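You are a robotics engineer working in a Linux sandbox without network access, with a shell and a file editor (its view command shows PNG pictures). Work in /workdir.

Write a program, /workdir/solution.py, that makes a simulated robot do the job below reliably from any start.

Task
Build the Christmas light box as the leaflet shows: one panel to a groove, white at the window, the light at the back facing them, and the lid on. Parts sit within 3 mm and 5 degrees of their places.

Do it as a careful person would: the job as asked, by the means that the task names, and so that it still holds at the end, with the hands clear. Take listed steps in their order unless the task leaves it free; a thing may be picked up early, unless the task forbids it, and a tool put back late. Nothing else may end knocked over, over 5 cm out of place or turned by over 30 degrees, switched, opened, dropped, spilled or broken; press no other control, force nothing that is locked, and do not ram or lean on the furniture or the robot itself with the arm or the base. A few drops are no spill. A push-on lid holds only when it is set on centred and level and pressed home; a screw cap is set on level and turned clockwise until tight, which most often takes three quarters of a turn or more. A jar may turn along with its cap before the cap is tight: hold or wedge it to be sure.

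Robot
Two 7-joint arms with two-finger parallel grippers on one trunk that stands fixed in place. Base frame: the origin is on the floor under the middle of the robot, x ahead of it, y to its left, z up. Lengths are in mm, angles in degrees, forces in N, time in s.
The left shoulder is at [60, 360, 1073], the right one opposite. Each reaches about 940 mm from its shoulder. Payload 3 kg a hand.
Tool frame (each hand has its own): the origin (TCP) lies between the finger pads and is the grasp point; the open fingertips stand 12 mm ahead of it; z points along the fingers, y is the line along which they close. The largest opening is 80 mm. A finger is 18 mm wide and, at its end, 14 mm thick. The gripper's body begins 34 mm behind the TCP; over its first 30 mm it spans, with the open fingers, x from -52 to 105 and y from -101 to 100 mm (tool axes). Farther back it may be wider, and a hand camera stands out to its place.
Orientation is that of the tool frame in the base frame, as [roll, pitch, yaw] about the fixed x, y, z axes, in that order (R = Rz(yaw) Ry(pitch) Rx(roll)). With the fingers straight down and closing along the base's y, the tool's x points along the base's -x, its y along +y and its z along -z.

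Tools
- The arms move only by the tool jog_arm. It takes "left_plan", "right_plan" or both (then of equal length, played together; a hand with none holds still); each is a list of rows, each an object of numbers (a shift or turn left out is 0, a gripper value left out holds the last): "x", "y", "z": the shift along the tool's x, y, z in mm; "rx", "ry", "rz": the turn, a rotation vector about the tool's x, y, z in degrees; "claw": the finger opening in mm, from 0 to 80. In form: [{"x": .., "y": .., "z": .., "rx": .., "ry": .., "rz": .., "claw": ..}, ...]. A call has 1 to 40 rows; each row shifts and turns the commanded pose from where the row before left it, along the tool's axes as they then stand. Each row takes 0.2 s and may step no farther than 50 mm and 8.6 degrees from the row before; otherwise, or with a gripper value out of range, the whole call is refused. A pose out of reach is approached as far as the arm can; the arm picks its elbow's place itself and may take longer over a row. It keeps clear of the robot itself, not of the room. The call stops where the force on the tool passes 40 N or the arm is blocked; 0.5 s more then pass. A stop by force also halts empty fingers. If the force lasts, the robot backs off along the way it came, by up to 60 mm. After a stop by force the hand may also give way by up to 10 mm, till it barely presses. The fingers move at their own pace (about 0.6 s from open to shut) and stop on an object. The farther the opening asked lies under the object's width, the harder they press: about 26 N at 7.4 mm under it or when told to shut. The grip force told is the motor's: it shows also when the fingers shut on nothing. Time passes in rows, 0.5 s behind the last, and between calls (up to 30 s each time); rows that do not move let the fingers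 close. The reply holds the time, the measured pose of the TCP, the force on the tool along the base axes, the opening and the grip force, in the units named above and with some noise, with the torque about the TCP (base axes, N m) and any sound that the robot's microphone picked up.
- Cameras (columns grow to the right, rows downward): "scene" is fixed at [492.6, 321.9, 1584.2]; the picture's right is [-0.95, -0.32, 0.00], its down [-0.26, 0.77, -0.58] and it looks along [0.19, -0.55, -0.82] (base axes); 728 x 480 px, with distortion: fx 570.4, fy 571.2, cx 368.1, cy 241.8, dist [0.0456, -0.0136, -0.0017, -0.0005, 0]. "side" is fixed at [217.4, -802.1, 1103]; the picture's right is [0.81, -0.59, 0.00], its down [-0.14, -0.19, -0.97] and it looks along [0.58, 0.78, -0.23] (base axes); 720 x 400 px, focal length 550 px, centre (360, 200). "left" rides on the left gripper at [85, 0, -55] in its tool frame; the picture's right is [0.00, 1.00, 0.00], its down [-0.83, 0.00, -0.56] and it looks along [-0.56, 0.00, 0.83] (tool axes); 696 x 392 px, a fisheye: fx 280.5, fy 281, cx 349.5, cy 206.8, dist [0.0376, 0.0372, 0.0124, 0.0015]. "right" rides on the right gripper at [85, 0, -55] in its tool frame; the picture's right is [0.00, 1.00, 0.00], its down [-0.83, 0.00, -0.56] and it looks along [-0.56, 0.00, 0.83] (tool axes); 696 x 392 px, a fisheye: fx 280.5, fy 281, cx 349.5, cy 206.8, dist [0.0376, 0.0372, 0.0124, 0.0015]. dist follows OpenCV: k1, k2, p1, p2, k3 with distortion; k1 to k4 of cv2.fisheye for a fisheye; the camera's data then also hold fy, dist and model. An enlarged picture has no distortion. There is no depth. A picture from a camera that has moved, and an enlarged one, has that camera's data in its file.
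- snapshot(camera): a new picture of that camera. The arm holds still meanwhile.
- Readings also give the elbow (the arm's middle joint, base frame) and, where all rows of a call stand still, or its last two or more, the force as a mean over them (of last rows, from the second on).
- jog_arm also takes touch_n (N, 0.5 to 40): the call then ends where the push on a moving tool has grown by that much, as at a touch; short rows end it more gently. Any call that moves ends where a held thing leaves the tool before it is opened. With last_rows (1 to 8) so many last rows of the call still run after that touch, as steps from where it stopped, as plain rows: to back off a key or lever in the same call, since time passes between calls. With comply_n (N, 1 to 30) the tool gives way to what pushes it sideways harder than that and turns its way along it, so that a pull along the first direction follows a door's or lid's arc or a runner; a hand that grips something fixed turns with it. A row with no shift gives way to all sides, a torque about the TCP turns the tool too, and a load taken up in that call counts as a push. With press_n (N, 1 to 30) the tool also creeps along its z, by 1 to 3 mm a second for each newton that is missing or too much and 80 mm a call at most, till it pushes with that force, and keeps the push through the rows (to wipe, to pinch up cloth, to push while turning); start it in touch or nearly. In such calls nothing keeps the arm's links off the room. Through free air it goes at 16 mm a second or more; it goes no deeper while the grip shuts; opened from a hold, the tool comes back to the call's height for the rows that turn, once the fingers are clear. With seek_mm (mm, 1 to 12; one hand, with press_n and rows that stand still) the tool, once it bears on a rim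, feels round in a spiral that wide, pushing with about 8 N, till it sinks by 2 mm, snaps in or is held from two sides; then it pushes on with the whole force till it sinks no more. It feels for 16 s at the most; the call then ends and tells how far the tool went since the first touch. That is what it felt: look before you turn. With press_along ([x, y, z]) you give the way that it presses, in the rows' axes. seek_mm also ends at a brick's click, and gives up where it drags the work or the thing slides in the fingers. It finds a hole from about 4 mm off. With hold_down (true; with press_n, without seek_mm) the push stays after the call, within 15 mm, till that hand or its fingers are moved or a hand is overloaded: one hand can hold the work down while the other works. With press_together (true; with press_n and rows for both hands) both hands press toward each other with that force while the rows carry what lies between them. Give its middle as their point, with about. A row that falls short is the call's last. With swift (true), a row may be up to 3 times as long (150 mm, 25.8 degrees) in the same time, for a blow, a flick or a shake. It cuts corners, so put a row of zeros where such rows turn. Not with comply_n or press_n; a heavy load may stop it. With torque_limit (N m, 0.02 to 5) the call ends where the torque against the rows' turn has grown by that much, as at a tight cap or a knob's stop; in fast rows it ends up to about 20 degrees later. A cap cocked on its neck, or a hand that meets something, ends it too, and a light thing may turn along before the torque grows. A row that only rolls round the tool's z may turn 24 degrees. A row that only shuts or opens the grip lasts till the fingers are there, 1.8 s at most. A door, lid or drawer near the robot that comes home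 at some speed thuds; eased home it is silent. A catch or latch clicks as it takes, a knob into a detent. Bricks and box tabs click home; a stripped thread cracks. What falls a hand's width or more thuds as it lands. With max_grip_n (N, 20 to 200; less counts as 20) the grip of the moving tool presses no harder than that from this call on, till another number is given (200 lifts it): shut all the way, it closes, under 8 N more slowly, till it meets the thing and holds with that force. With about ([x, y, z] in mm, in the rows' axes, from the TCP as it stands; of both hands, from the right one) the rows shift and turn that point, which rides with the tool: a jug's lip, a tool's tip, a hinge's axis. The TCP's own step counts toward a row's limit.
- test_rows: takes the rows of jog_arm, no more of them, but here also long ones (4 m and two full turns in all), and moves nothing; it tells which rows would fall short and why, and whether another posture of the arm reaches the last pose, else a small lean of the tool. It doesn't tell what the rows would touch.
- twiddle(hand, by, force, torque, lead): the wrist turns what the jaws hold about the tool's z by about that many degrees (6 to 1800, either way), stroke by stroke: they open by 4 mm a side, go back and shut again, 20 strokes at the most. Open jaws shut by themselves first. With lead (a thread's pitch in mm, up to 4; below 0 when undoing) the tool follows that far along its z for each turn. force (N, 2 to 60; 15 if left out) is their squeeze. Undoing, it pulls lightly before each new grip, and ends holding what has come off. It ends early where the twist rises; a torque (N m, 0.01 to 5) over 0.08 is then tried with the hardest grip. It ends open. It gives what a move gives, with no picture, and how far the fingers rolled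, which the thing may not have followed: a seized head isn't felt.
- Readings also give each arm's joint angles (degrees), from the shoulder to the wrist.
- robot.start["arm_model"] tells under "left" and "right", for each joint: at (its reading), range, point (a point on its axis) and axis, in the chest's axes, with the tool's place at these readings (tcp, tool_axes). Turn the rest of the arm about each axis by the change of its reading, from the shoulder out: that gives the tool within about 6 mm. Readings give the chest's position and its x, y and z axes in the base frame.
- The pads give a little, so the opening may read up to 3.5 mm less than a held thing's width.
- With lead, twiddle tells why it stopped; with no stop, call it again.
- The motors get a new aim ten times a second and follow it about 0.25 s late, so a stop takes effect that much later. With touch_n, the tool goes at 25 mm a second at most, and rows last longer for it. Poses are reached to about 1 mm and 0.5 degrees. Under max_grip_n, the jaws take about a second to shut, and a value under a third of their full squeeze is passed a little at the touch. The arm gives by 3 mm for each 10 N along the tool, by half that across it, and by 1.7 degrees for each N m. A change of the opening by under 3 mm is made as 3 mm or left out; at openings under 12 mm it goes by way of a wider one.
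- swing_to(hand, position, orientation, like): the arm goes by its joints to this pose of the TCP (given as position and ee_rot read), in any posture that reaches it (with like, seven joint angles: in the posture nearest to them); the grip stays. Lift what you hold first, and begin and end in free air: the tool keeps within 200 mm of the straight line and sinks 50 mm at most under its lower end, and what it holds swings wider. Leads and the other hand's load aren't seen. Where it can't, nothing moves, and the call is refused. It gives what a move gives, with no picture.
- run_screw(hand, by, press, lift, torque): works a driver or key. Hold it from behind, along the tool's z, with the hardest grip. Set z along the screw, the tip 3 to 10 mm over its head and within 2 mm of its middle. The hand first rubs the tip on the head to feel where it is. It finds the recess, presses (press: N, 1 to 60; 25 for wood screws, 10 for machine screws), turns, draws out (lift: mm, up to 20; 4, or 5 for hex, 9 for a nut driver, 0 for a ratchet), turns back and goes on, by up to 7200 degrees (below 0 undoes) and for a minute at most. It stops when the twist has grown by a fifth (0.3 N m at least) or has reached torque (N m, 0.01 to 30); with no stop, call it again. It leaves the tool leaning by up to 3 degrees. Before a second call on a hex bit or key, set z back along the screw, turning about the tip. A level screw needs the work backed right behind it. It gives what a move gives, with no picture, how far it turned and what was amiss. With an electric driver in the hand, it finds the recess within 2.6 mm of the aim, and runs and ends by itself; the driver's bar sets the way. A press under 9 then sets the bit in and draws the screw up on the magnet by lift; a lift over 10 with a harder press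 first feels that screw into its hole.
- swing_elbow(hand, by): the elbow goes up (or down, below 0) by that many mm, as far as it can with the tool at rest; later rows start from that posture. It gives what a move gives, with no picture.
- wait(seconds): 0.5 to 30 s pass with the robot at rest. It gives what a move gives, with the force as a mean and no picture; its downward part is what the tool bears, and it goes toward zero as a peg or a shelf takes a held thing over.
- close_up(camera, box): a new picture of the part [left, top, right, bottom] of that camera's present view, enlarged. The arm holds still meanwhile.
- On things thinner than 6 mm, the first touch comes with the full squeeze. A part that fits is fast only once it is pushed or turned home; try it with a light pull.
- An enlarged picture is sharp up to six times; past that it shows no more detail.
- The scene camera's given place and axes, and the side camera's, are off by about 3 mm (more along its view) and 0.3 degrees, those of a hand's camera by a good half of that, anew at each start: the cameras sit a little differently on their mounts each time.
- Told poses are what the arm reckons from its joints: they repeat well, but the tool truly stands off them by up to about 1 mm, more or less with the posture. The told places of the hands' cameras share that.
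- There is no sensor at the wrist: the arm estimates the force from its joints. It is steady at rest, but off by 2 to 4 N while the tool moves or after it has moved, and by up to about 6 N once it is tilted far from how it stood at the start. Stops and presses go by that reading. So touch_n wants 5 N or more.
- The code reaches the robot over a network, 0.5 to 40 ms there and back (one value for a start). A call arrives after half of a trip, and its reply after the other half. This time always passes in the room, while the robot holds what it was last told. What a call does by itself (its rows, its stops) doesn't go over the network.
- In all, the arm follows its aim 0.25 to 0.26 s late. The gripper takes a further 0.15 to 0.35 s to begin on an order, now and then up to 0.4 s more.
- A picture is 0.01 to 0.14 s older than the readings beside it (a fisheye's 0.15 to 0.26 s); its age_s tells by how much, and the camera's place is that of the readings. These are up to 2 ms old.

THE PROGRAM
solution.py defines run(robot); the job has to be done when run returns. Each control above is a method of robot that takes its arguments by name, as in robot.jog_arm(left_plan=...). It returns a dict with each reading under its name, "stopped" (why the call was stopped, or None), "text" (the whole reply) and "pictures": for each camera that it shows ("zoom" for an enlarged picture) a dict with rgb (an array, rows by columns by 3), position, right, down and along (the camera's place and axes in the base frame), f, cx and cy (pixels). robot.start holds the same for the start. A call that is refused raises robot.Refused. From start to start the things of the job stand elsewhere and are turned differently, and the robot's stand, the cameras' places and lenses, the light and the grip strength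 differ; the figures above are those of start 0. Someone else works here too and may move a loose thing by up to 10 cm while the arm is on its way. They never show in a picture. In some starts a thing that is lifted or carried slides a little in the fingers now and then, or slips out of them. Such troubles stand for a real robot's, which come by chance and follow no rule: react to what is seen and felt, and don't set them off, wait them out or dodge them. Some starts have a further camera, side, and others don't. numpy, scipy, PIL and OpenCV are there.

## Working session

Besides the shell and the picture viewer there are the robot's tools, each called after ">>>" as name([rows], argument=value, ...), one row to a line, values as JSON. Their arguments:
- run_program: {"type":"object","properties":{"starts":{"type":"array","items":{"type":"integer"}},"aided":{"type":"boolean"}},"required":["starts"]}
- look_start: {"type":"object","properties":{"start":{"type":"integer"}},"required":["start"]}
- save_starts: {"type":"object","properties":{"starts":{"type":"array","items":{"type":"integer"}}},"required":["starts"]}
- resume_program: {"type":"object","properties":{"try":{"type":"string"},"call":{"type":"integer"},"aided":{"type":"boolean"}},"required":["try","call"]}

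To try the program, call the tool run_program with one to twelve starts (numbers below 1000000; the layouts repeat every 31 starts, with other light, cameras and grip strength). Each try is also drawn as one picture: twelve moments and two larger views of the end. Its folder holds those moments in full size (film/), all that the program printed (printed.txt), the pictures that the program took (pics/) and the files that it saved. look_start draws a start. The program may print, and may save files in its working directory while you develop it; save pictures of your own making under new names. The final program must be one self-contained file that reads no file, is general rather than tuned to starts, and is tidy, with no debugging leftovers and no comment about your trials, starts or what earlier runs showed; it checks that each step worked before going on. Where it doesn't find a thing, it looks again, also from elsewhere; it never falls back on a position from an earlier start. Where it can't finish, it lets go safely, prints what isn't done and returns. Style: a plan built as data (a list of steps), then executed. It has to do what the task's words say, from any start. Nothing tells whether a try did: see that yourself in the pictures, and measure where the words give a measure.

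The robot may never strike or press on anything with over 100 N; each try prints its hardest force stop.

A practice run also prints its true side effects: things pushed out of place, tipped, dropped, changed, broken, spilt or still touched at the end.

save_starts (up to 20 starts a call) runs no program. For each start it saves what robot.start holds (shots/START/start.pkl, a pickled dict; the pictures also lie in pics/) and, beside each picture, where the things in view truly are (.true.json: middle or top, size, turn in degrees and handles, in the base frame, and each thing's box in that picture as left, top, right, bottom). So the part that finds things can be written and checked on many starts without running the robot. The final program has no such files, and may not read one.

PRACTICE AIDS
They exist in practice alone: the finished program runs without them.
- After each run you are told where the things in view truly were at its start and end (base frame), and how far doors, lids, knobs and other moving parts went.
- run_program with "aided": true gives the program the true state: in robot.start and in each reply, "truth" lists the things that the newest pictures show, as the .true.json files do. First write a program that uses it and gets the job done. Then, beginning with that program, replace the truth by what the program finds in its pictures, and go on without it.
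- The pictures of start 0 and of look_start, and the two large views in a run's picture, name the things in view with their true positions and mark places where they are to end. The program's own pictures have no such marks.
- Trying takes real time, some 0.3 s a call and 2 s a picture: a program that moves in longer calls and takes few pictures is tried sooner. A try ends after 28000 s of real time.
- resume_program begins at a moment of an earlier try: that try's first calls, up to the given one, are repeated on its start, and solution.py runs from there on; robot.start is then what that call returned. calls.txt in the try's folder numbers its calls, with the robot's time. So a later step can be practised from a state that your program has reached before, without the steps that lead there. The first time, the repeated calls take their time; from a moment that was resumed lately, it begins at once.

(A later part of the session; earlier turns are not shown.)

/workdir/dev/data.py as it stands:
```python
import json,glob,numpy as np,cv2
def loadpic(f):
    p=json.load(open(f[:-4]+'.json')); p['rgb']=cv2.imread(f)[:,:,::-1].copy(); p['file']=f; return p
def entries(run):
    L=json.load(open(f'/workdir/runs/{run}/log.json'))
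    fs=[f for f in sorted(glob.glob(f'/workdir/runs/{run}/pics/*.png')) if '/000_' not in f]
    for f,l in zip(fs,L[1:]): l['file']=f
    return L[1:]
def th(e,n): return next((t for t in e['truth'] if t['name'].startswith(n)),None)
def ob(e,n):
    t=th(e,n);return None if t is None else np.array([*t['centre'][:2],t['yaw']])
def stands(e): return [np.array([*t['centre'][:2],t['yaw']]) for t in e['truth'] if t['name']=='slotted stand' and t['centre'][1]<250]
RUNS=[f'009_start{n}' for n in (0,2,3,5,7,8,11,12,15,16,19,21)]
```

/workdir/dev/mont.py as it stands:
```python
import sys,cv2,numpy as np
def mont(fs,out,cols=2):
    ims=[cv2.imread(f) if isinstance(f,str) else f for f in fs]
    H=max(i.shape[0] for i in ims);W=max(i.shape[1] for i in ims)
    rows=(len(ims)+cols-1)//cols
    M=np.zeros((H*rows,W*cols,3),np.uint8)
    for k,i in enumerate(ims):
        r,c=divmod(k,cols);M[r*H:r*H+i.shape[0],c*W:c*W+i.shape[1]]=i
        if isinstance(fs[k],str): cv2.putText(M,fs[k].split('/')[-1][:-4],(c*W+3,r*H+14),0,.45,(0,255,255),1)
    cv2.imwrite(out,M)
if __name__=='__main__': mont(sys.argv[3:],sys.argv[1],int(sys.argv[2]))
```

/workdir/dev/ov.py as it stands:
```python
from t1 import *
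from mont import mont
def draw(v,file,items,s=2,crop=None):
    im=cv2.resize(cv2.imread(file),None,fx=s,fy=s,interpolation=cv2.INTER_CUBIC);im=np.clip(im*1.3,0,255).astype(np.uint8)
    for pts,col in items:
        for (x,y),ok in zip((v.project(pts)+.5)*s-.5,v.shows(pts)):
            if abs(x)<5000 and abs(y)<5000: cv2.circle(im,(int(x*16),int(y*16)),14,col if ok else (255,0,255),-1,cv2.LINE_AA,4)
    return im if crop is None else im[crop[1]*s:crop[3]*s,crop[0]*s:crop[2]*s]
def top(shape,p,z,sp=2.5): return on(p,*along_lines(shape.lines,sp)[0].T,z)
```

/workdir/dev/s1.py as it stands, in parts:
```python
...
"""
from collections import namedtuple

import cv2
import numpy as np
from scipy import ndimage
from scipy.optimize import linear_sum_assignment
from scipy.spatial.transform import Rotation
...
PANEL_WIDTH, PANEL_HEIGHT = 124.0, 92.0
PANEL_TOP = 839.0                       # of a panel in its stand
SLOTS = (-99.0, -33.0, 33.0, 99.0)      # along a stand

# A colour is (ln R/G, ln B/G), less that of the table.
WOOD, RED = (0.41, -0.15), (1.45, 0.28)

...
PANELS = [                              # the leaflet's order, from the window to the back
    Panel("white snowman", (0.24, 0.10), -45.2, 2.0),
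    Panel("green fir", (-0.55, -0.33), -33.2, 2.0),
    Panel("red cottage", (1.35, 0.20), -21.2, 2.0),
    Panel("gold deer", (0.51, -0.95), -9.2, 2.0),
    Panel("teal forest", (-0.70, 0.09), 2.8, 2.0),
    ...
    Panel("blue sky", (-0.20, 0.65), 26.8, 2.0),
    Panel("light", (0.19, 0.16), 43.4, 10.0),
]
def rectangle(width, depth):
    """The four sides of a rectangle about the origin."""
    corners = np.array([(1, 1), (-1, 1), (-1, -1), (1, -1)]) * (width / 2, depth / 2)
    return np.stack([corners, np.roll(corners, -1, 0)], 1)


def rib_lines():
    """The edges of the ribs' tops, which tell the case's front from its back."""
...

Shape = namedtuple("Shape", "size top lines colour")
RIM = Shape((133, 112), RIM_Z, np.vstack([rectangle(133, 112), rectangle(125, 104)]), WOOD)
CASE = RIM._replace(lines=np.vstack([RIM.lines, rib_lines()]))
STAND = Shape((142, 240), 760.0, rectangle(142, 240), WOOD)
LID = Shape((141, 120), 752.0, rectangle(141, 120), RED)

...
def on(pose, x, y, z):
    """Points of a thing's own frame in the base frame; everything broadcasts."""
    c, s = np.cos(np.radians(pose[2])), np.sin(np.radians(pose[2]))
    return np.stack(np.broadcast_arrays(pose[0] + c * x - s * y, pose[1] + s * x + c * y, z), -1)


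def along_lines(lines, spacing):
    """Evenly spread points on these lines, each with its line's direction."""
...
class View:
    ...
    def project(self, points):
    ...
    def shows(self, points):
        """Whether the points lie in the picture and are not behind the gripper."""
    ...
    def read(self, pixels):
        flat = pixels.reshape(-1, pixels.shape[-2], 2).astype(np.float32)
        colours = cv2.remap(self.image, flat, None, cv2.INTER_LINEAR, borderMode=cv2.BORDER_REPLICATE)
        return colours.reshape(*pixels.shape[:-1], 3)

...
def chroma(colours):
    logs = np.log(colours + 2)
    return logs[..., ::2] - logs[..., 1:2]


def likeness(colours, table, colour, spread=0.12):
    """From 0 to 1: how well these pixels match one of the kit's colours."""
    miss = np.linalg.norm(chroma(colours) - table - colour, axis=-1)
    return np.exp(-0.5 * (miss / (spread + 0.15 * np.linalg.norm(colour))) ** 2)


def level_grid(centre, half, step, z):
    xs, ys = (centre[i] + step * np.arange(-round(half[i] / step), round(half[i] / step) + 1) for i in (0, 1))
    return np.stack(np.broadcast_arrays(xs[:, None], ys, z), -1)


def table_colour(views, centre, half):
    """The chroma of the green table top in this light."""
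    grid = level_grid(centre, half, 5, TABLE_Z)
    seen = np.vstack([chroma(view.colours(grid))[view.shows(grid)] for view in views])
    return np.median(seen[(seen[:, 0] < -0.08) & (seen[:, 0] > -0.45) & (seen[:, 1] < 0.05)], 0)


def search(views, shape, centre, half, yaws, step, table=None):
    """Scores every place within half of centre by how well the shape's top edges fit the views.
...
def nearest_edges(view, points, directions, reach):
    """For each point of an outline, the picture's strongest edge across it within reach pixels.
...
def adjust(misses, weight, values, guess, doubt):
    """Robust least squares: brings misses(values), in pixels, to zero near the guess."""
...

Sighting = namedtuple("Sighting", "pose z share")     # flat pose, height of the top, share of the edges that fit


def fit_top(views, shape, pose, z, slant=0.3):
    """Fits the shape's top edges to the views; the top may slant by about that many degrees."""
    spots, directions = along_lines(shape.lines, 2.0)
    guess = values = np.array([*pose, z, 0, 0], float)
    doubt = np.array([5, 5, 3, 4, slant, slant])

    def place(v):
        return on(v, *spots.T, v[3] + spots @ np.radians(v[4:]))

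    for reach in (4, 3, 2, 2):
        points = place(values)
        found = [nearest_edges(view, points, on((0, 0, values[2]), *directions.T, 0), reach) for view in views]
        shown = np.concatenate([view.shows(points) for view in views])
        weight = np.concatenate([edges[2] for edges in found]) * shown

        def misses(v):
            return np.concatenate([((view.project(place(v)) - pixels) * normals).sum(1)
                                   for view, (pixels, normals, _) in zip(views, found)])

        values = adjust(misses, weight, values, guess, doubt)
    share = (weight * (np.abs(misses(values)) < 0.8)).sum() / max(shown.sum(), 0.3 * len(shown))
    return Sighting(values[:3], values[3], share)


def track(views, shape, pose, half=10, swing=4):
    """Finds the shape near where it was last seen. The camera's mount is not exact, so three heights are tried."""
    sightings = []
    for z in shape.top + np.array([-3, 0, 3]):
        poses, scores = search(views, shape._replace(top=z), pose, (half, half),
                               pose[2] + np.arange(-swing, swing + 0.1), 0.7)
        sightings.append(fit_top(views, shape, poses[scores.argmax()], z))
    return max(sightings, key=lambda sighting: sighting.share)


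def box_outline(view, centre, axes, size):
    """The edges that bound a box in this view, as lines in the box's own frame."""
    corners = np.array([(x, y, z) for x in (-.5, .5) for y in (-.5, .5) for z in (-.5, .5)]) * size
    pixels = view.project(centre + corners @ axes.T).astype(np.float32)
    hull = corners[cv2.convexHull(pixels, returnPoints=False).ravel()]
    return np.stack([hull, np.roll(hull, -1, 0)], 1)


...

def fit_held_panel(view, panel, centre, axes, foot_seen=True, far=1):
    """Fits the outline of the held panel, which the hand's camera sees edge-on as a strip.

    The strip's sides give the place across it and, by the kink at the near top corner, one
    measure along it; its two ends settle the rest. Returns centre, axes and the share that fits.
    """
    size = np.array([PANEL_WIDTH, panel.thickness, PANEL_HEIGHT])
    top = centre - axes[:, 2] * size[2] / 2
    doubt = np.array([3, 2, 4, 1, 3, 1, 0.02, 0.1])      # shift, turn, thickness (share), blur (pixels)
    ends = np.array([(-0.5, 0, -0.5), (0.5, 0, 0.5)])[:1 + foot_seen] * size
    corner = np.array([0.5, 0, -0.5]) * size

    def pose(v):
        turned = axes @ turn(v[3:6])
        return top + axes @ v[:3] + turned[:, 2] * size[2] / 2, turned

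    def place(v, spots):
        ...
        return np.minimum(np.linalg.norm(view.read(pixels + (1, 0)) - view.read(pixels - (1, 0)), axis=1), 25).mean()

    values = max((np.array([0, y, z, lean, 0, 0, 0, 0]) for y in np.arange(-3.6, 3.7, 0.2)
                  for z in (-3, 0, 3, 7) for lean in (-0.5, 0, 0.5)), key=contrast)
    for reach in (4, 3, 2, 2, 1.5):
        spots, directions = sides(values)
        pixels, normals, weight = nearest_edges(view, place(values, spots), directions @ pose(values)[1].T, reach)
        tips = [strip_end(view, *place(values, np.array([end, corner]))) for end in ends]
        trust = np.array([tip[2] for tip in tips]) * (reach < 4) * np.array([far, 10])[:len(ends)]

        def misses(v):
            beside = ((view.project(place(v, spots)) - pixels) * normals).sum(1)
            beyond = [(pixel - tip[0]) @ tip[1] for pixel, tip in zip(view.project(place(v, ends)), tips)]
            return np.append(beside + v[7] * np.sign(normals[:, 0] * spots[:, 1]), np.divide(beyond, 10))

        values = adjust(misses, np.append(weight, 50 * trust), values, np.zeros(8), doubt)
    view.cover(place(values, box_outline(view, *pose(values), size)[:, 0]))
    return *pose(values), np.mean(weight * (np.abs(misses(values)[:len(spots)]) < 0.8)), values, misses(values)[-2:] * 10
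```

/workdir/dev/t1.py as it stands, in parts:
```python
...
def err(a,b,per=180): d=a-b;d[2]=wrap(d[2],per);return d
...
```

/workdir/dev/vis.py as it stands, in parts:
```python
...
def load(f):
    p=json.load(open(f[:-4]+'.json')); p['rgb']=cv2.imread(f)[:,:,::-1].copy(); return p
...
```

View /workdir/w/a.png

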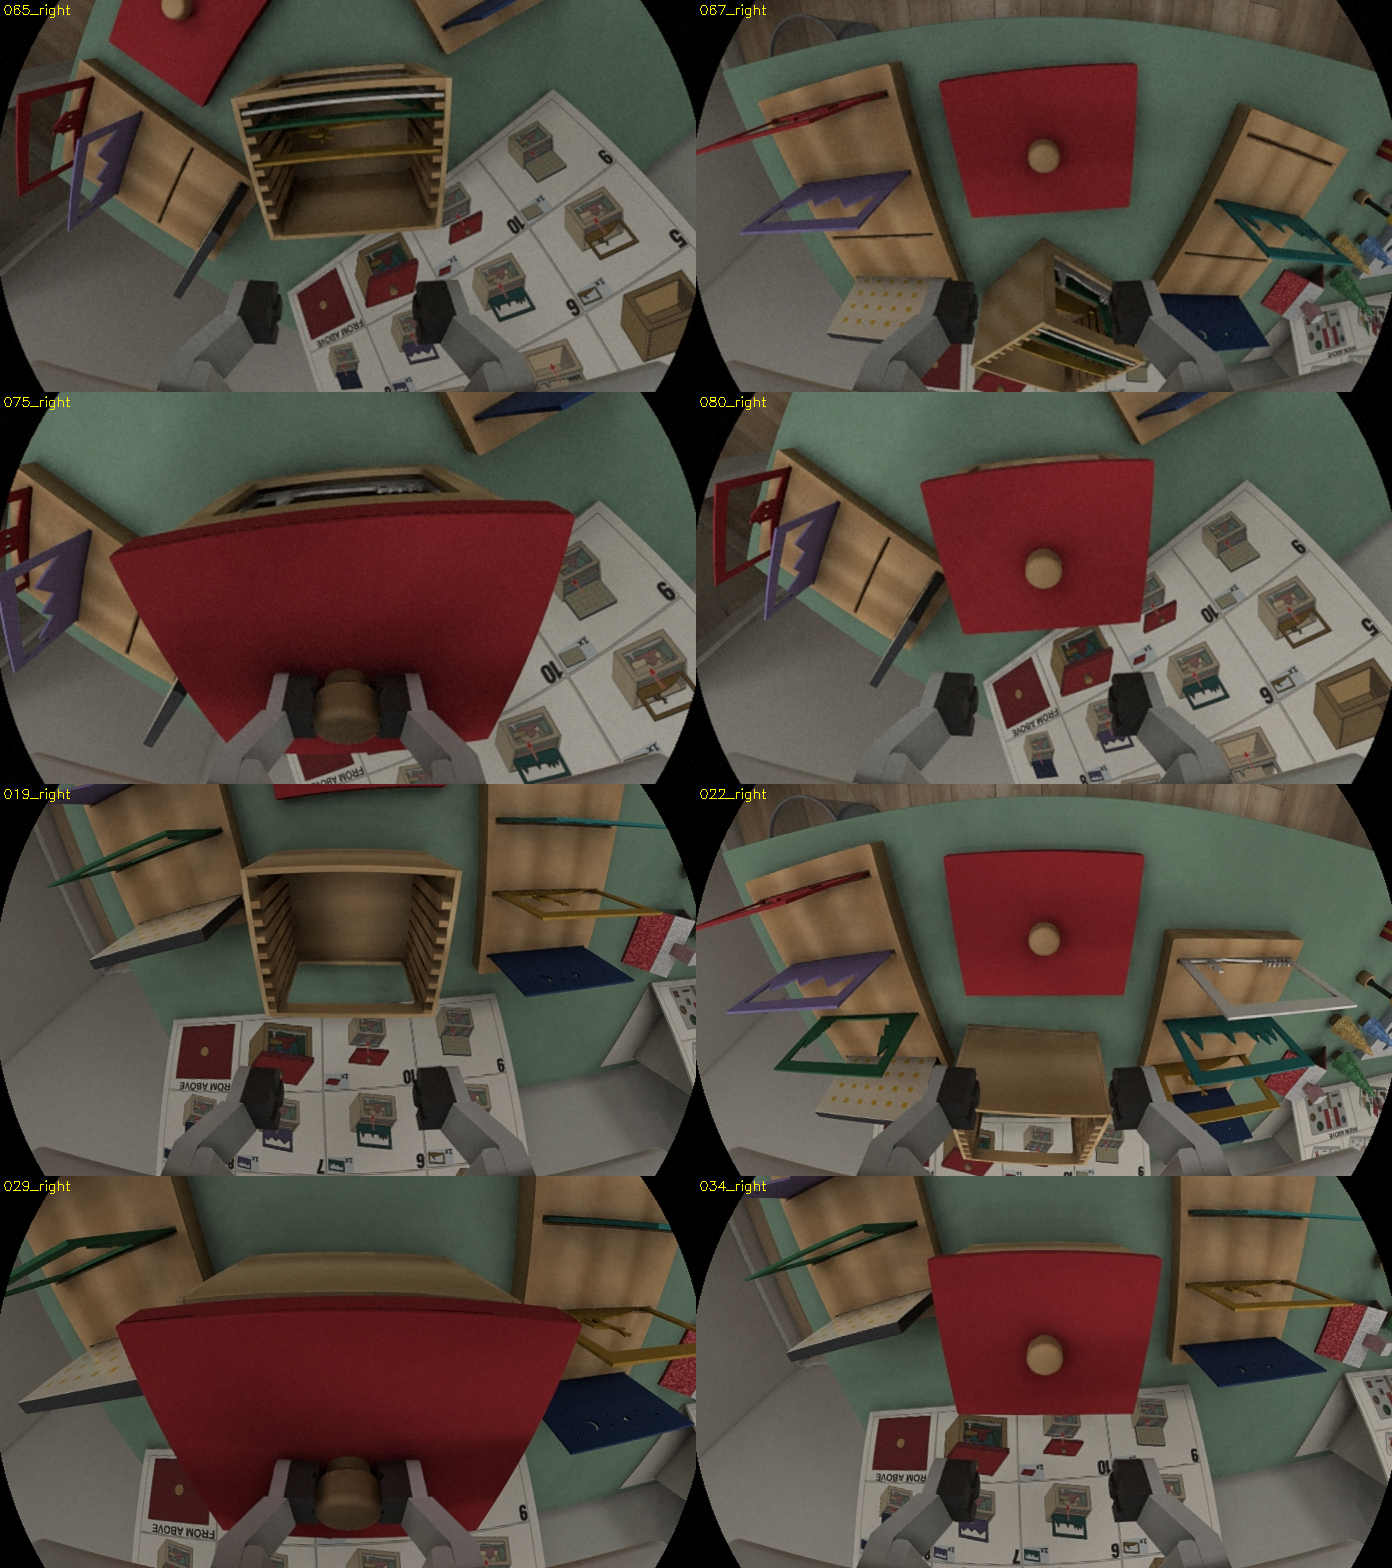

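```bash
cd /workdir; python - <<'E'
import pickle
for n in range(0,22,3):
    s=pickle.load(open(f'shots/{n}/start.pkl','rb'))
    print(n,s['chest position'],s['right_position'],s['right_ee_rot'],s['left_position'],s['left_ee_rot'],s.get('stopped','-'))
E
python - <<'E'
import re
s=open('/workdir/dev/s1.py').read()
s=s.replace('''from collections import namedtuple

import cv2
import numpy as np
from scipy import ndimage
''','''from collections import namedtuple
from itertools import product

import cv2
import numpy as np
''')
s=s.replace('''PANEL_TOP = 839.0                       # of a panel in its stand
''','''PANEL_TOP = 839.0                       # of a panel in its stand
LID_ON_Z = 841.0                        # the lid's top when it sits on the case
''')
s=s.replace('WOOD, RED = (0.41, -0.15), (1.45, 0.28)','WOOD, RED, PALE = (0.41, -0.15), (1.45, 0.28), (0.23, 0.11)')
s=s.replace('(0.24, 0.10), -45.2','PALE, -45.2').replace('(0.19, 0.16), 43.4','PALE, 43.4')
s=s.replace('''Shape = namedtuple("Shape", "size top lines colour")
''','''Shape = namedtuple("Shape", "size top lines colour skirt", defaults=[0])
''')
s=s.replace('LID = Shape((141, 120), 752.0, rectangle(141, 120), RED)','LID = Shape((141, 120), 754.0, rectangle(141, 120), RED, 14)')
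a=s.index('def fit_top(');b=s.index('def track(')
s=s[:a].replace('''Sighting = namedtuple("Sighting", "pose z share")     # flat pose, height of the top, share of the edges that fit
''','''# A flat pose, the top's height, its rise in degrees along x and y, and the share of the edges that fit.
Sighting = namedtuple("Sighting", "pose z slant share")
''')+'''def fit_top(views, shape, pose, z, slant=0.3, reaches=(4, 3, 2, 2)):
    """Fits the shape's top edges to the views; the top may slant by about that many degrees.

    Where a view looks at a skirt from outside, the skirt's lower edge stands in for the upper.
    """
    spots, directions = along_lines(shape.lines, 2.0)
    outward = on((0, 0, pose[2] - 90), *directions.T, 0)
    drops = [shape.skirt * (((view.origin - on(pose, *spots.T, z)) * outward).sum(1) > 0) for view in views]
    guess = values = np.array([*pose, z, 0, 0], float)
    doubt = np.array([5, 5, 3, 4, slant, slant])

    def place(v):
        rise = np.radians(v[4:])
        return [on(v, *(spots + drop[:, None] * rise).T, v[3] + spots @ rise - drop) for drop in drops]

    for reach in reaches:
        lines = on((0, 0, values[2]), *directions.T, 0)
        found = [nearest_edges(view, points, lines, reach) for view, points in zip(views, place(values))]
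        shown = np.concatenate([view.shows(points) for view, points in zip(views, place(values))])
        weight = np.concatenate([edges[2] for edges in found]) * shown

        def misses(v):
            return np.concatenate([((view.project(points) - pixels) * normals).sum(1)
                                   for view, points, (pixels, normals, _) in zip(views, place(v), found)])

        values = adjust(misses, weight, values, guess, doubt)
    share = (weight * (np.abs(misses(values)) < 0.8)).sum() / max(shown.sum(), 0.3 * len(shown))
    return Sighting(values[:3], values[3], values[4:], share)


'''+s[b:]
s=s.replace('foot_seen=True, far=1)','foot_seen=True)').replace(' * np.array([far, 10])[:len(ends)]','').replace('np.append(weight, 50 * trust)','np.append(weight, 500 * trust)')
s=s.replace(", values, misses(values)[-2:] * 10","")
s=s.replace("1, 3, 1, 0.02, 0.1])","1, 3, 1, 0.005, 0.1])")
s=s.replace('''def level_grid(''','''def kinds(colours, table):
    """How far each pixel belongs to each of the panels rather than to wood, table or the others."""
    known = np.array([panel.colour for panel in PANELS[:7]] + [WOOD, (0, 0)])
    miss = np.linalg.norm((chroma(colours) - table)[..., None, :] - known, axis=-1)
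    weights = 1 / ((miss / (0.5 + np.linalg.norm(known, axis=1))) ** 4 + 1e-3)
    return (weights / weights.sum(-1, keepdims=True))[..., [0, 1, 2, 3, 4, 5, 6, 0]]


def level_grid(''')
s=s.replace('''def box_outline(''','''def find(views, shape, table, count=1):
    """Up to count things of this shape anywhere in the work area, as flat poses."""
    poses, scores = search(views, shape, *WORK_AREA, np.arange(-180, 0, 2), 2, table)
    found = []
    while len(found) < count and scores.max() > 0.55:
        pose = poses[scores.argmax()]
        found.append(fit_top(views, shape, pose, shape.top).pose)
        scores[np.linalg.norm(poses[:, :2] - pose[:2], axis=1) < min(shape.size)] = 0
    return found


def face_front(view, rim):
    """Turns a sighting of the rim so that its front is the window's side, as the ribs show; or None."""
    ribs = RIM._replace(top=rim.z, lines=rib_lines())
    poses = [rim.pose, rim.pose + (0, 0, 180)]
    scores = [search([view], ribs, pose, (0.5, 0.5), [pose[2]], 0.5)[1].max() for pose in poses]
    return rim._replace(pose=poses[np.argmax(scores)]) if np.ptp(scores) > 0.2 else None


def slot_contents(views, stand, slot, table):
    """For each panel, how much of its colour stands in this slot."""
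    face = on(stand, np.arange(-60, 61, 3)[:, None], slot, np.arange(764, PANEL_TOP, 3)).reshape(-1, 3)
    normal = on((0, 0, stand[2]), 0, 1, 0)
    frontal = [view.shows(face) * ((face - view.origin) @ normal / ((face - view.origin) ** 2).sum(1)) ** 2
               for view in views]
    colours = np.vstack([view.colours(face) for view in views])
    return np.average(kinds(colours, table), 0, np.concatenate(frontal) + 1e-15)


def edge_brightness(views, stand, slot):
    """The brightness of the darkest line along the top of what stands in this slot."""
    tops = on(stand, np.arange(-55, 56, 3), slot + np.arange(-6, 7)[:, None], PANEL_TOP)
    return min(np.median(np.concatenate([view.colours(top)[view.shows(top)] for view in views])) for top in tops)


def groove_filling(view, case, panel, table):
    """How much of the groove's length shows the panel's top edge, level with the rim."""
    strips = on(case.pose, np.arange(-54, 55, 2), panel.groove + np.arange(-3, 3.1, 0.5)[:, None], case.z - 1)
    return kinds(view.colours(strips), table)[..., PANELS.index(panel)].mean(1).max()


def box_outline(''')
s=s.replace('''SLOTS = (-99.0, -33.0, 33.0, 99.0)      # along a stand
''','''SLOTS = (-99.0, -33.0, 33.0, 99.0)      # along a stand
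WORK_AREA = (730, -170), (240, 390)     # middle and half size of the table's part that is searched
''')
open('/workdir/dev/s1.py','w').write(s)
E
cat > dev/t5.py <<'E'
from t1 import *
for r in RUNS:
    E=entries(r);S=[e for e in E if e['tag']=='survey'];V=[view(x) for x in S];tb=table_colour(V,*WORK_AREA);txt=''
    for e in E:
        if e['tag']=='lid over':
            v=view(e);t=th(e,'red light');o=ob(e,'red light')
            s=fit_top([v],LID,o+[2,-2,1],t['centre'][2]-3+3,3,(16,10,5,3,2))
            txt+=' over %s %.1f %s %.2f'%(err(s.pose,o).round(1),s.z-t['centre'][2]+3,s.slant.round(1),s.share)
        if e['tag'] in('lid hover','lid on'):
            v=view(e);t=th(e,'red light');o=ob(e,'red light')
            s=track([v],LID._replace(top=t['centre'][2]-3),o+[2,-2,1])
            txt+=' %s %s %.1f %.2f'%(e['tag'][4:],err(s.pose,o).round(1),s.z-t['centre'][2]+3,s.share)
        if e['tag']=='case for lid':
            v=view(e);o=ob(e,'light box case');s=track([v],CASE,o+[2,-2,1])
            txt+=' case %s %.1f %.2f'%(err(s.pose,o).round(1),s.z-838,s.share)
    print(r[9:],txt)
    P=[e for e in E if e['tag'][:6]=='placed']
    if P:
        e=P[-1];v=view(e);o=ob(e,'light box case');s=track([v],CASE,o+[2,-2,1])
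        print('      %.2f'%s.share,np.array([groove_filling(v,s,p,tb) for p in PANELS]),[x['tag'][7:10] for x in P])
E
python dev/t5.py
```

```text
0 [-0.0, -0.1, 1073.0] [506.7, -371.9, 1080.5] [-180.0, 0.0, -180.0] [479.9, 66.0, 1040.7] [180.0, -0.1, 179.9] None
3 [-0.0, -0.0, 1072.9] [467.9, -402.9, 1084.7] [180.0, 0.0, 180.0] [591.6, 22.4, 1034.3] [-179.9, 0.0, 180.0] None
6 [0.1, 0.1, 1073.0] [497.5, -436.3, 1116.8] [179.9, -0.1, 179.9] [435.5, 547.6, 1083.3] [180.0, 0.0, 180.0] None
9 [0.1, 0.0, 1073.0] [474.6, -389.9, 1111.6] [180.0, 0.0, -180.0] [482.0, 53.6, 1035.3] [180.0, -0.1, -180.0] None
12 [0.0, 0.2, 1073.0] [464.2, -347.5, 1046.8] [-180.0, 0.0, -180.0] [408.7, 36.1, 1090.8] [180.0, 0.0, -180.0] None
15 [-0.1, -0.1, 1073.0] [472.2, -309.5, 1105.8] [-180.0, 0.0, 180.0] [645.2, 113.7, 1054.4] [-180.0, 0.0, -180.0] None
18 [-0.1, 0.2, 1072.9] [402.1, -355.1, 1072.8] [-180.0, 0.0, 180.0] [484.8, 15.1, 1117.8] [-180.0, 0.0, 180.0] None
21 [-0.1, -0.1, 1072.7] [443.8, -412.1, 1053.3] [-180.0, 0.0, -180.0] [435.5, 546.4, 1082.6] [-179.9, 0.0, -179.8] None
0  case [-2.5  0.6  0.2] 2.7 0.95 hover [-1.4 -1.2  0. ] 2.3 1.00 over [ 0.7 -1.4  0.1] 1.6 [-0.2  0.3] 0.93 on [-2.1  1.1  0.2] 1.8 0.97
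      0.96 [0.86 0.87 0.03 0.99 0.   0.01 0.   0.01] ['whi', 'gol', 'gre']
2  case [1.2 0.2 0.2] -1.0 0.91 hover [1.4 0.5 0.3] -3.1 1.00 over [1.9 0.8 0.4] -1.9 [ 0.  -0.1] 0.95 on [ 1.4 -0.6  0.4] -2.2 0.96
      0.91 [0.31 0.93 0.03 0.92 0.8  0.01 0.   0.02] ['gol', 'gre', 'tea']
3  case [ 0.2 -2.   0. ] 1.2 0.96 hover [-0.3 -0.6  0.2] 0.4 1.00 over [ 1.2 -1.6  0. ] 0.6 [-0.1 -0. ] 0.92 on [ 0.8 -0.8  0.3] -0.7 0.97
      0.92 [0.1  0.92 0.02 0.22 0.96 0.01 0.   0.85] ['gre', 'tea', 'lig']
5  case [-3.1 -0.6 -0.2] 2.9 0.93 hover [-3.2 -1.2  0.1] 2.1 1.00 over [ 3.2 -1.1 -0.6] 2.9 [-0.3  0. ] 0.87 on [-1.7 -0.2  0.4] 2.3 1.00
7  case [-0.  -0.7 -0.6] 2.2 0.96 hover [-1.4 -1.  -0.6] 0.1 1.00 over [ 2.9 -1.1 -0.3] 4.5 [-0.1 -0.6] 0.76 on [ 0.8 -0.8 -0.6] 0.3 1.00
      0.94 [0.05 0.93 0.02 0.29 0.96 0.02 0.   0.85] ['gre', 'tea', 'lig']
8  case [ 3.6  0.1 -0.5] 2.8 0.95 hover [ 0.8  3.  -0.2] 1.9 1.00 over [ 3.4  0.9 -0.3] 2.3 [ 0.2 -0.2] 0.97 on [3.7 0.6 0. ] 2.1 0.99
      0.93 [0.26 0.87 0.99 0.34 0.95 0.01 0.   0.02] ['gre', 'tea', 'red']
11 
      0.92 [0.68 0.01 0.03 0.19 0.   0.01 0.   0.85] ['lig']
12  case [-0.1 -1.8 -0.1] 2.5 0.97 hover [-1.3 -1.2  0.2] 0.7 1.00 over [-2.3 -3.2  0.3] 1.8 [-0.  -0.7] 0.92 on [-2.2 -2.2  0. ] -1.2 0.98
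      0.95 [0.2  0.92 0.02 0.2  0.96 0.01 0.   0.84] ['gre', 'tea', 'lig']
15  case [-3.  -2.2  0.3] -0.2 0.97 hover [-3.1  0.4  0.6] -2.2 1.00 over [ 1.8 -6.9  0.4] 3.1 [-2.9 -0.6] 0.76 on [-3.1 -2.2 -0.6] -0.8 0.87
      0.94 [0.86 0.89 1.   0.38 0.   0.01 0.   0.01] ['gre', 'red', 'whi']
16  case [-1.2 -1.4  0.4] -1.4 0.97 hover [-0.9 -0.7 -0.5] -2.4 1.00 over [-0.6 -1.1 -0.4] -1.6 [ 0.1 -0.2] 0.94 on [-0.8 -1.3 -0.3] -2.3 0.97
      0.95 [0.86 0.   1.   0.18 0.97 0.01 0.   0.01] ['tea', 'red', 'whi']
19  case [ 2.4 -1.5 -0.2] -2.2 0.96 hover [ 1.  -3.4  0.2] -3.9 1.00 over [ 3.2 -3.3 -1.1] 1.6 [1.7 1.1] 0.69 on [ 2.7 -2.2 -0.2] -3.4 0.86
21  case [-0.2  1.3  0. ] 1.3 0.98 hover [ 0.4 -0.5  0.6] 0.3 1.00 over [ 0.6 -1.1  3.3] 4.1 [-2.   3.8] 0.43 on [-0.5  1.1  0.1] 0.5 0.83
      0.95 [0.37 0.01 1.   0.12 0.   0.94 0.   0.84] ['lig', 'red', 'pur']
```

```bash
cd /workdir; cat > dev/t6.py <<'E'
from ov import *
ims=[]
for r in ['009_start5','009_start15','009_start19','009_start21']:
    for e in entries(r):
        if e['tag']=='lid over':
            v=view(e);t=th(e,'red light');o=ob(e,'red light')
            s=fit_top([v],LID,o+[2,-2,1],t['centre'][2],3,(16,10,5,3,2))
            sp=along_lines(LID.lines,2.5)[0];P=on(s.pose,*sp.T,s.z+sp@np.radians(s.slant))
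            ims.append(draw(v,e['file'],[(P,(0,255,0)),(P-[0,0,14],(255,255,0))],s=2,crop=(40,60,660,392))[::1,::1])
ims=[cv2.resize(i,None,fx=.75,fy=.75,interpolation=cv2.INTER_AREA) for i in ims]
mont(ims,'w/a.png',2)
E
python dev/t6.py
```

```text
(no output)
```

View /workdir/w/a.png

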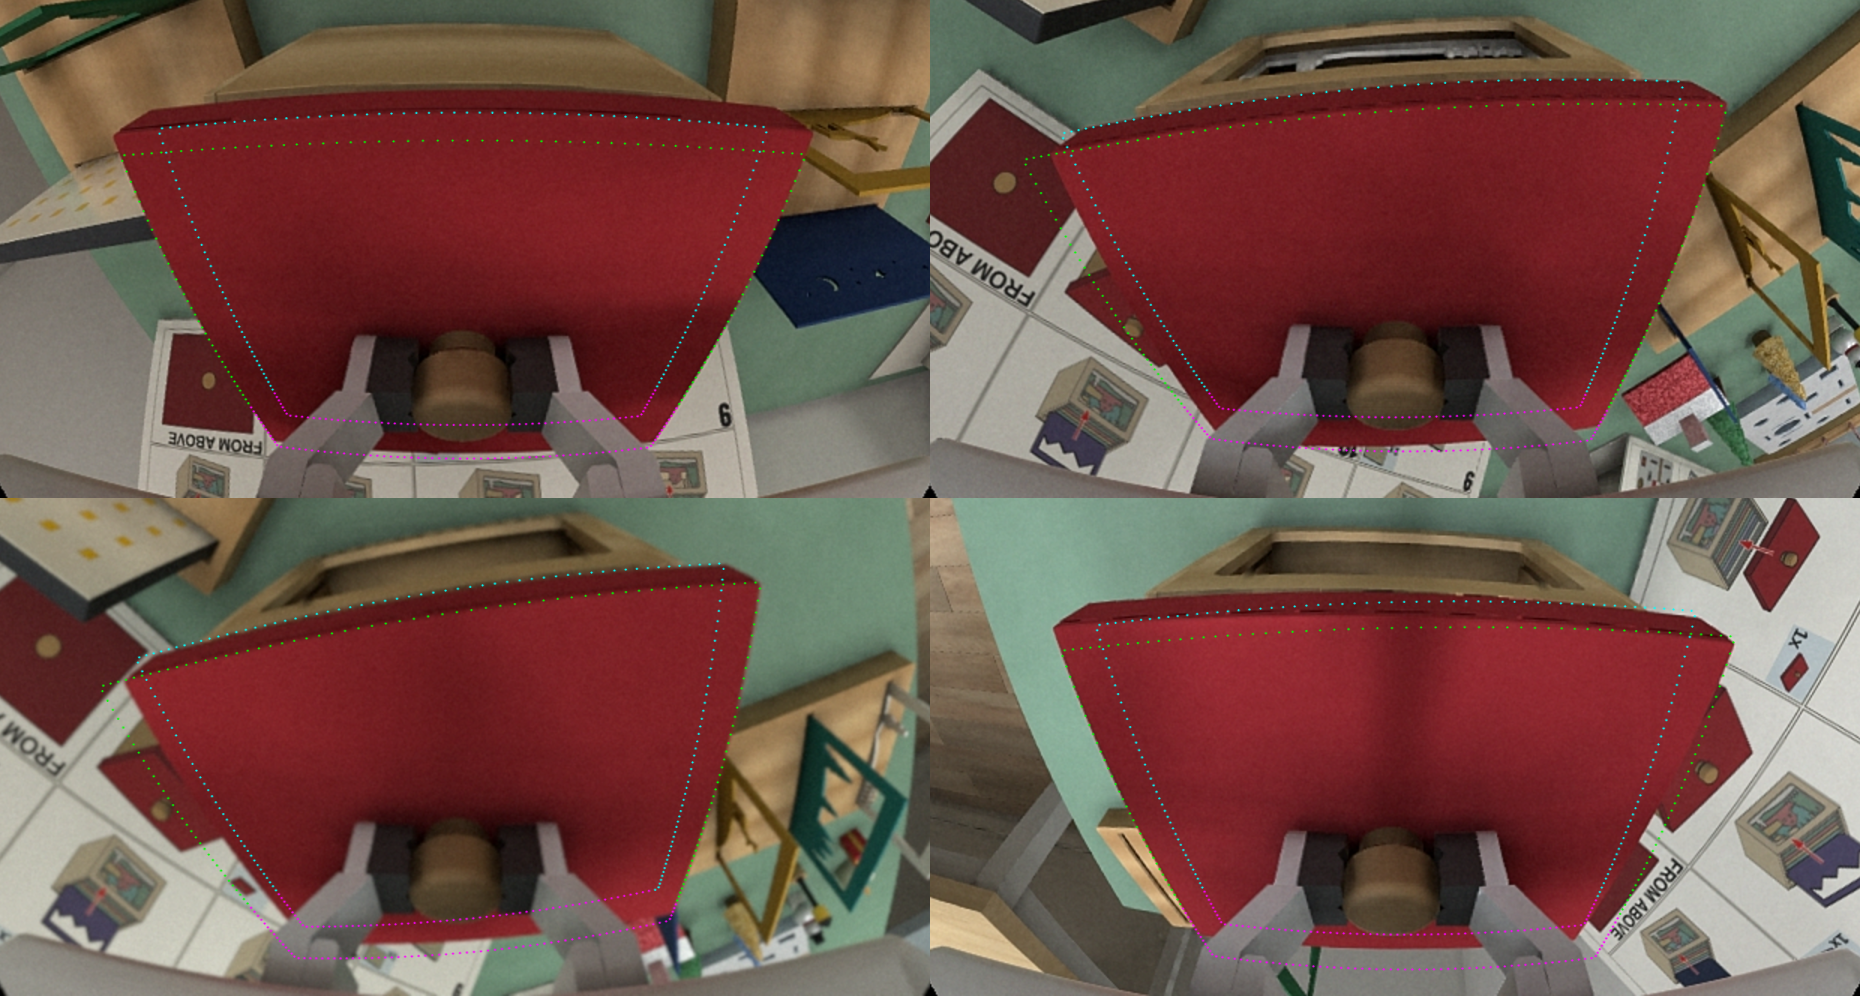

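```bash
cd /workdir; python - <<'E'
s=open('/workdir/dev/s1.py').read()
s=s.replace('from collections import namedtuple\n','from collections import namedtuple\nfrom copy import copy\n')
s+='''

def fit_held_lid(view, pose, z, table):
    """Fits the lid in the hand: first to the border of what is red, then to the picture's own edges."""
    red = copy(view)
    red.image = np.dstack([cv2.GaussianBlur(np.float32(100 * likeness(view.image, table, RED)), (0, 0), 1.5)] * 3)
    rough = fit_top([red], LID, pose, z, 2, (24, 16, 8, 4))
    return fit_top([view], LID, rough.pose, rough.z, 2, (3, 2, 2), rough.slant)
'''
s=s.replace('''def fit_top(views, shape, pose, z, slant=0.3, reaches=(4, 3, 2, 2)):
    """Fits the shape's top edges to the views; the top may slant by about that many degrees.''','''def fit_top(views, shape, pose, z, play=0.3, reaches=(4, 3, 2, 2), slant=(0, 0)):
    """Fits the shape's top edges to the views; the top may be off level by about play degrees.''')
s=s.replace('''    guess = values = np.array([*pose, z, 0, 0], float)
    doubt = np.array([5, 5, 3, 4, slant, slant])''','''    guess, values = np.array([*pose, z, 0, 0], float), np.array([*pose, z, *slant], float)
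    doubt = np.array([5, 5, 3, 4, play, play])''')
open('/workdir/dev/s1.py','w').write(s)
E
cat > dev/t6.py <<'E'
from ov import *
ims=[]
for r in RUNS:
    E=entries(r);S=[e for e in E if e['tag']=='survey'];V=[view(x) for x in S];tb=table_colour(V,*WORK_AREA)
    for e in E:
        if e['tag']=='case for lid':
            v=view(e);o=ob(e,'light box case');c=track([v],CASE,o+[2,-2,1]);ce=err(c.pose,o)
        if e['tag']=='lid over':
            v=view(e);t=th(e,'red light');o=ob(e,'red light');txt=''
            for d in([2,-2,1,3],[-3,2,-1,-3]):
                s=fit_held_lid(v,o+d[:3],t['centre'][2]-3+d[3],tb)
                txt+=' | %s %.1f %s %.2f'%((err(s.pose,o)-ce).round(1),s.z-t['centre'][2]+3-c.z+838,s.slant.round(1),s.share)
            print(r[9:],txt)
            if r[9:] in('5','15','19','21'): ims.append((likeness(v.image,tb,RED)[...,None]*[255,255,255]).astype(np.uint8)[::2,::2])
mont(ims,'w/a.png',2)
E
python dev/t6.py
```

```text
0  | [ 0.2  1.  -0.1] -1.1 [0.1 0.3] 0.99 | [ 0.2  1.  -0.1] -1.1 [0.1 0.3] 0.99
2  | [0.7 0.7 0.2] -0.9 [ 0.1 -0.1] 0.94 | [0.7 0.6 0.2] -0.9 [ 0.  -0.1] 0.94
3  | [ 0.9  0.5 -0. ] -0.7 [-0.1 -0.1] 0.93 | [ 0.9  0.5 -0. ] -0.7 [-0.1 -0.1] 0.93
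5  | [ 1.6  0.3 -0.3] -0.0 [0.1 0.1] 0.93 | [ 1.6  0.3 -0.3] -0.0 [0.1 0.1] 0.94
7  | [0.2 0.1 0.2] -1.1 [-0.1 -0.5] 0.99 | [0.2 0.1 0.2] -1.1 [-0.1 -0.5] 0.99
8  | [-0.2  0.7  0.2] -0.5 [ 0.2 -0.2] 0.96 | [-0.2  0.7  0.2] -0.5 [ 0.2 -0.2] 0.96
12  | [-2.8 -0.7  0.2] -2.5 [0.2 0.3] 0.92 | [-3.1 -0.2  0.1] -3.7 [0.3 0.9] 0.92
15  | [ 1.   1.  -0.8] -0.2 [0.  0.3] 0.94 | [ 1.   0.9 -0.8] -0.2 [0.  0.3] 0.94
16  | [ 0.5  0.2 -0.8] -0.2 [ 0.1 -0.2] 0.95 | [ 0.5  0.3 -0.8] -0.2 [ 0.1 -0.2] 0.94
19  | [ 3.8 -3.4  0.4] 3.0 [-2.5 -0.6] 0.62 | [ 0.1 -0.  -0.3] -0.7 [-0.5  0.3] 0.84
21  | [-0.6  0.8  0.9] 3.5 [-3.7  1.4] 0.71 | [-0.2 -0.3 -0.2] -0.6 [-0.2  0.3] 0.88
```

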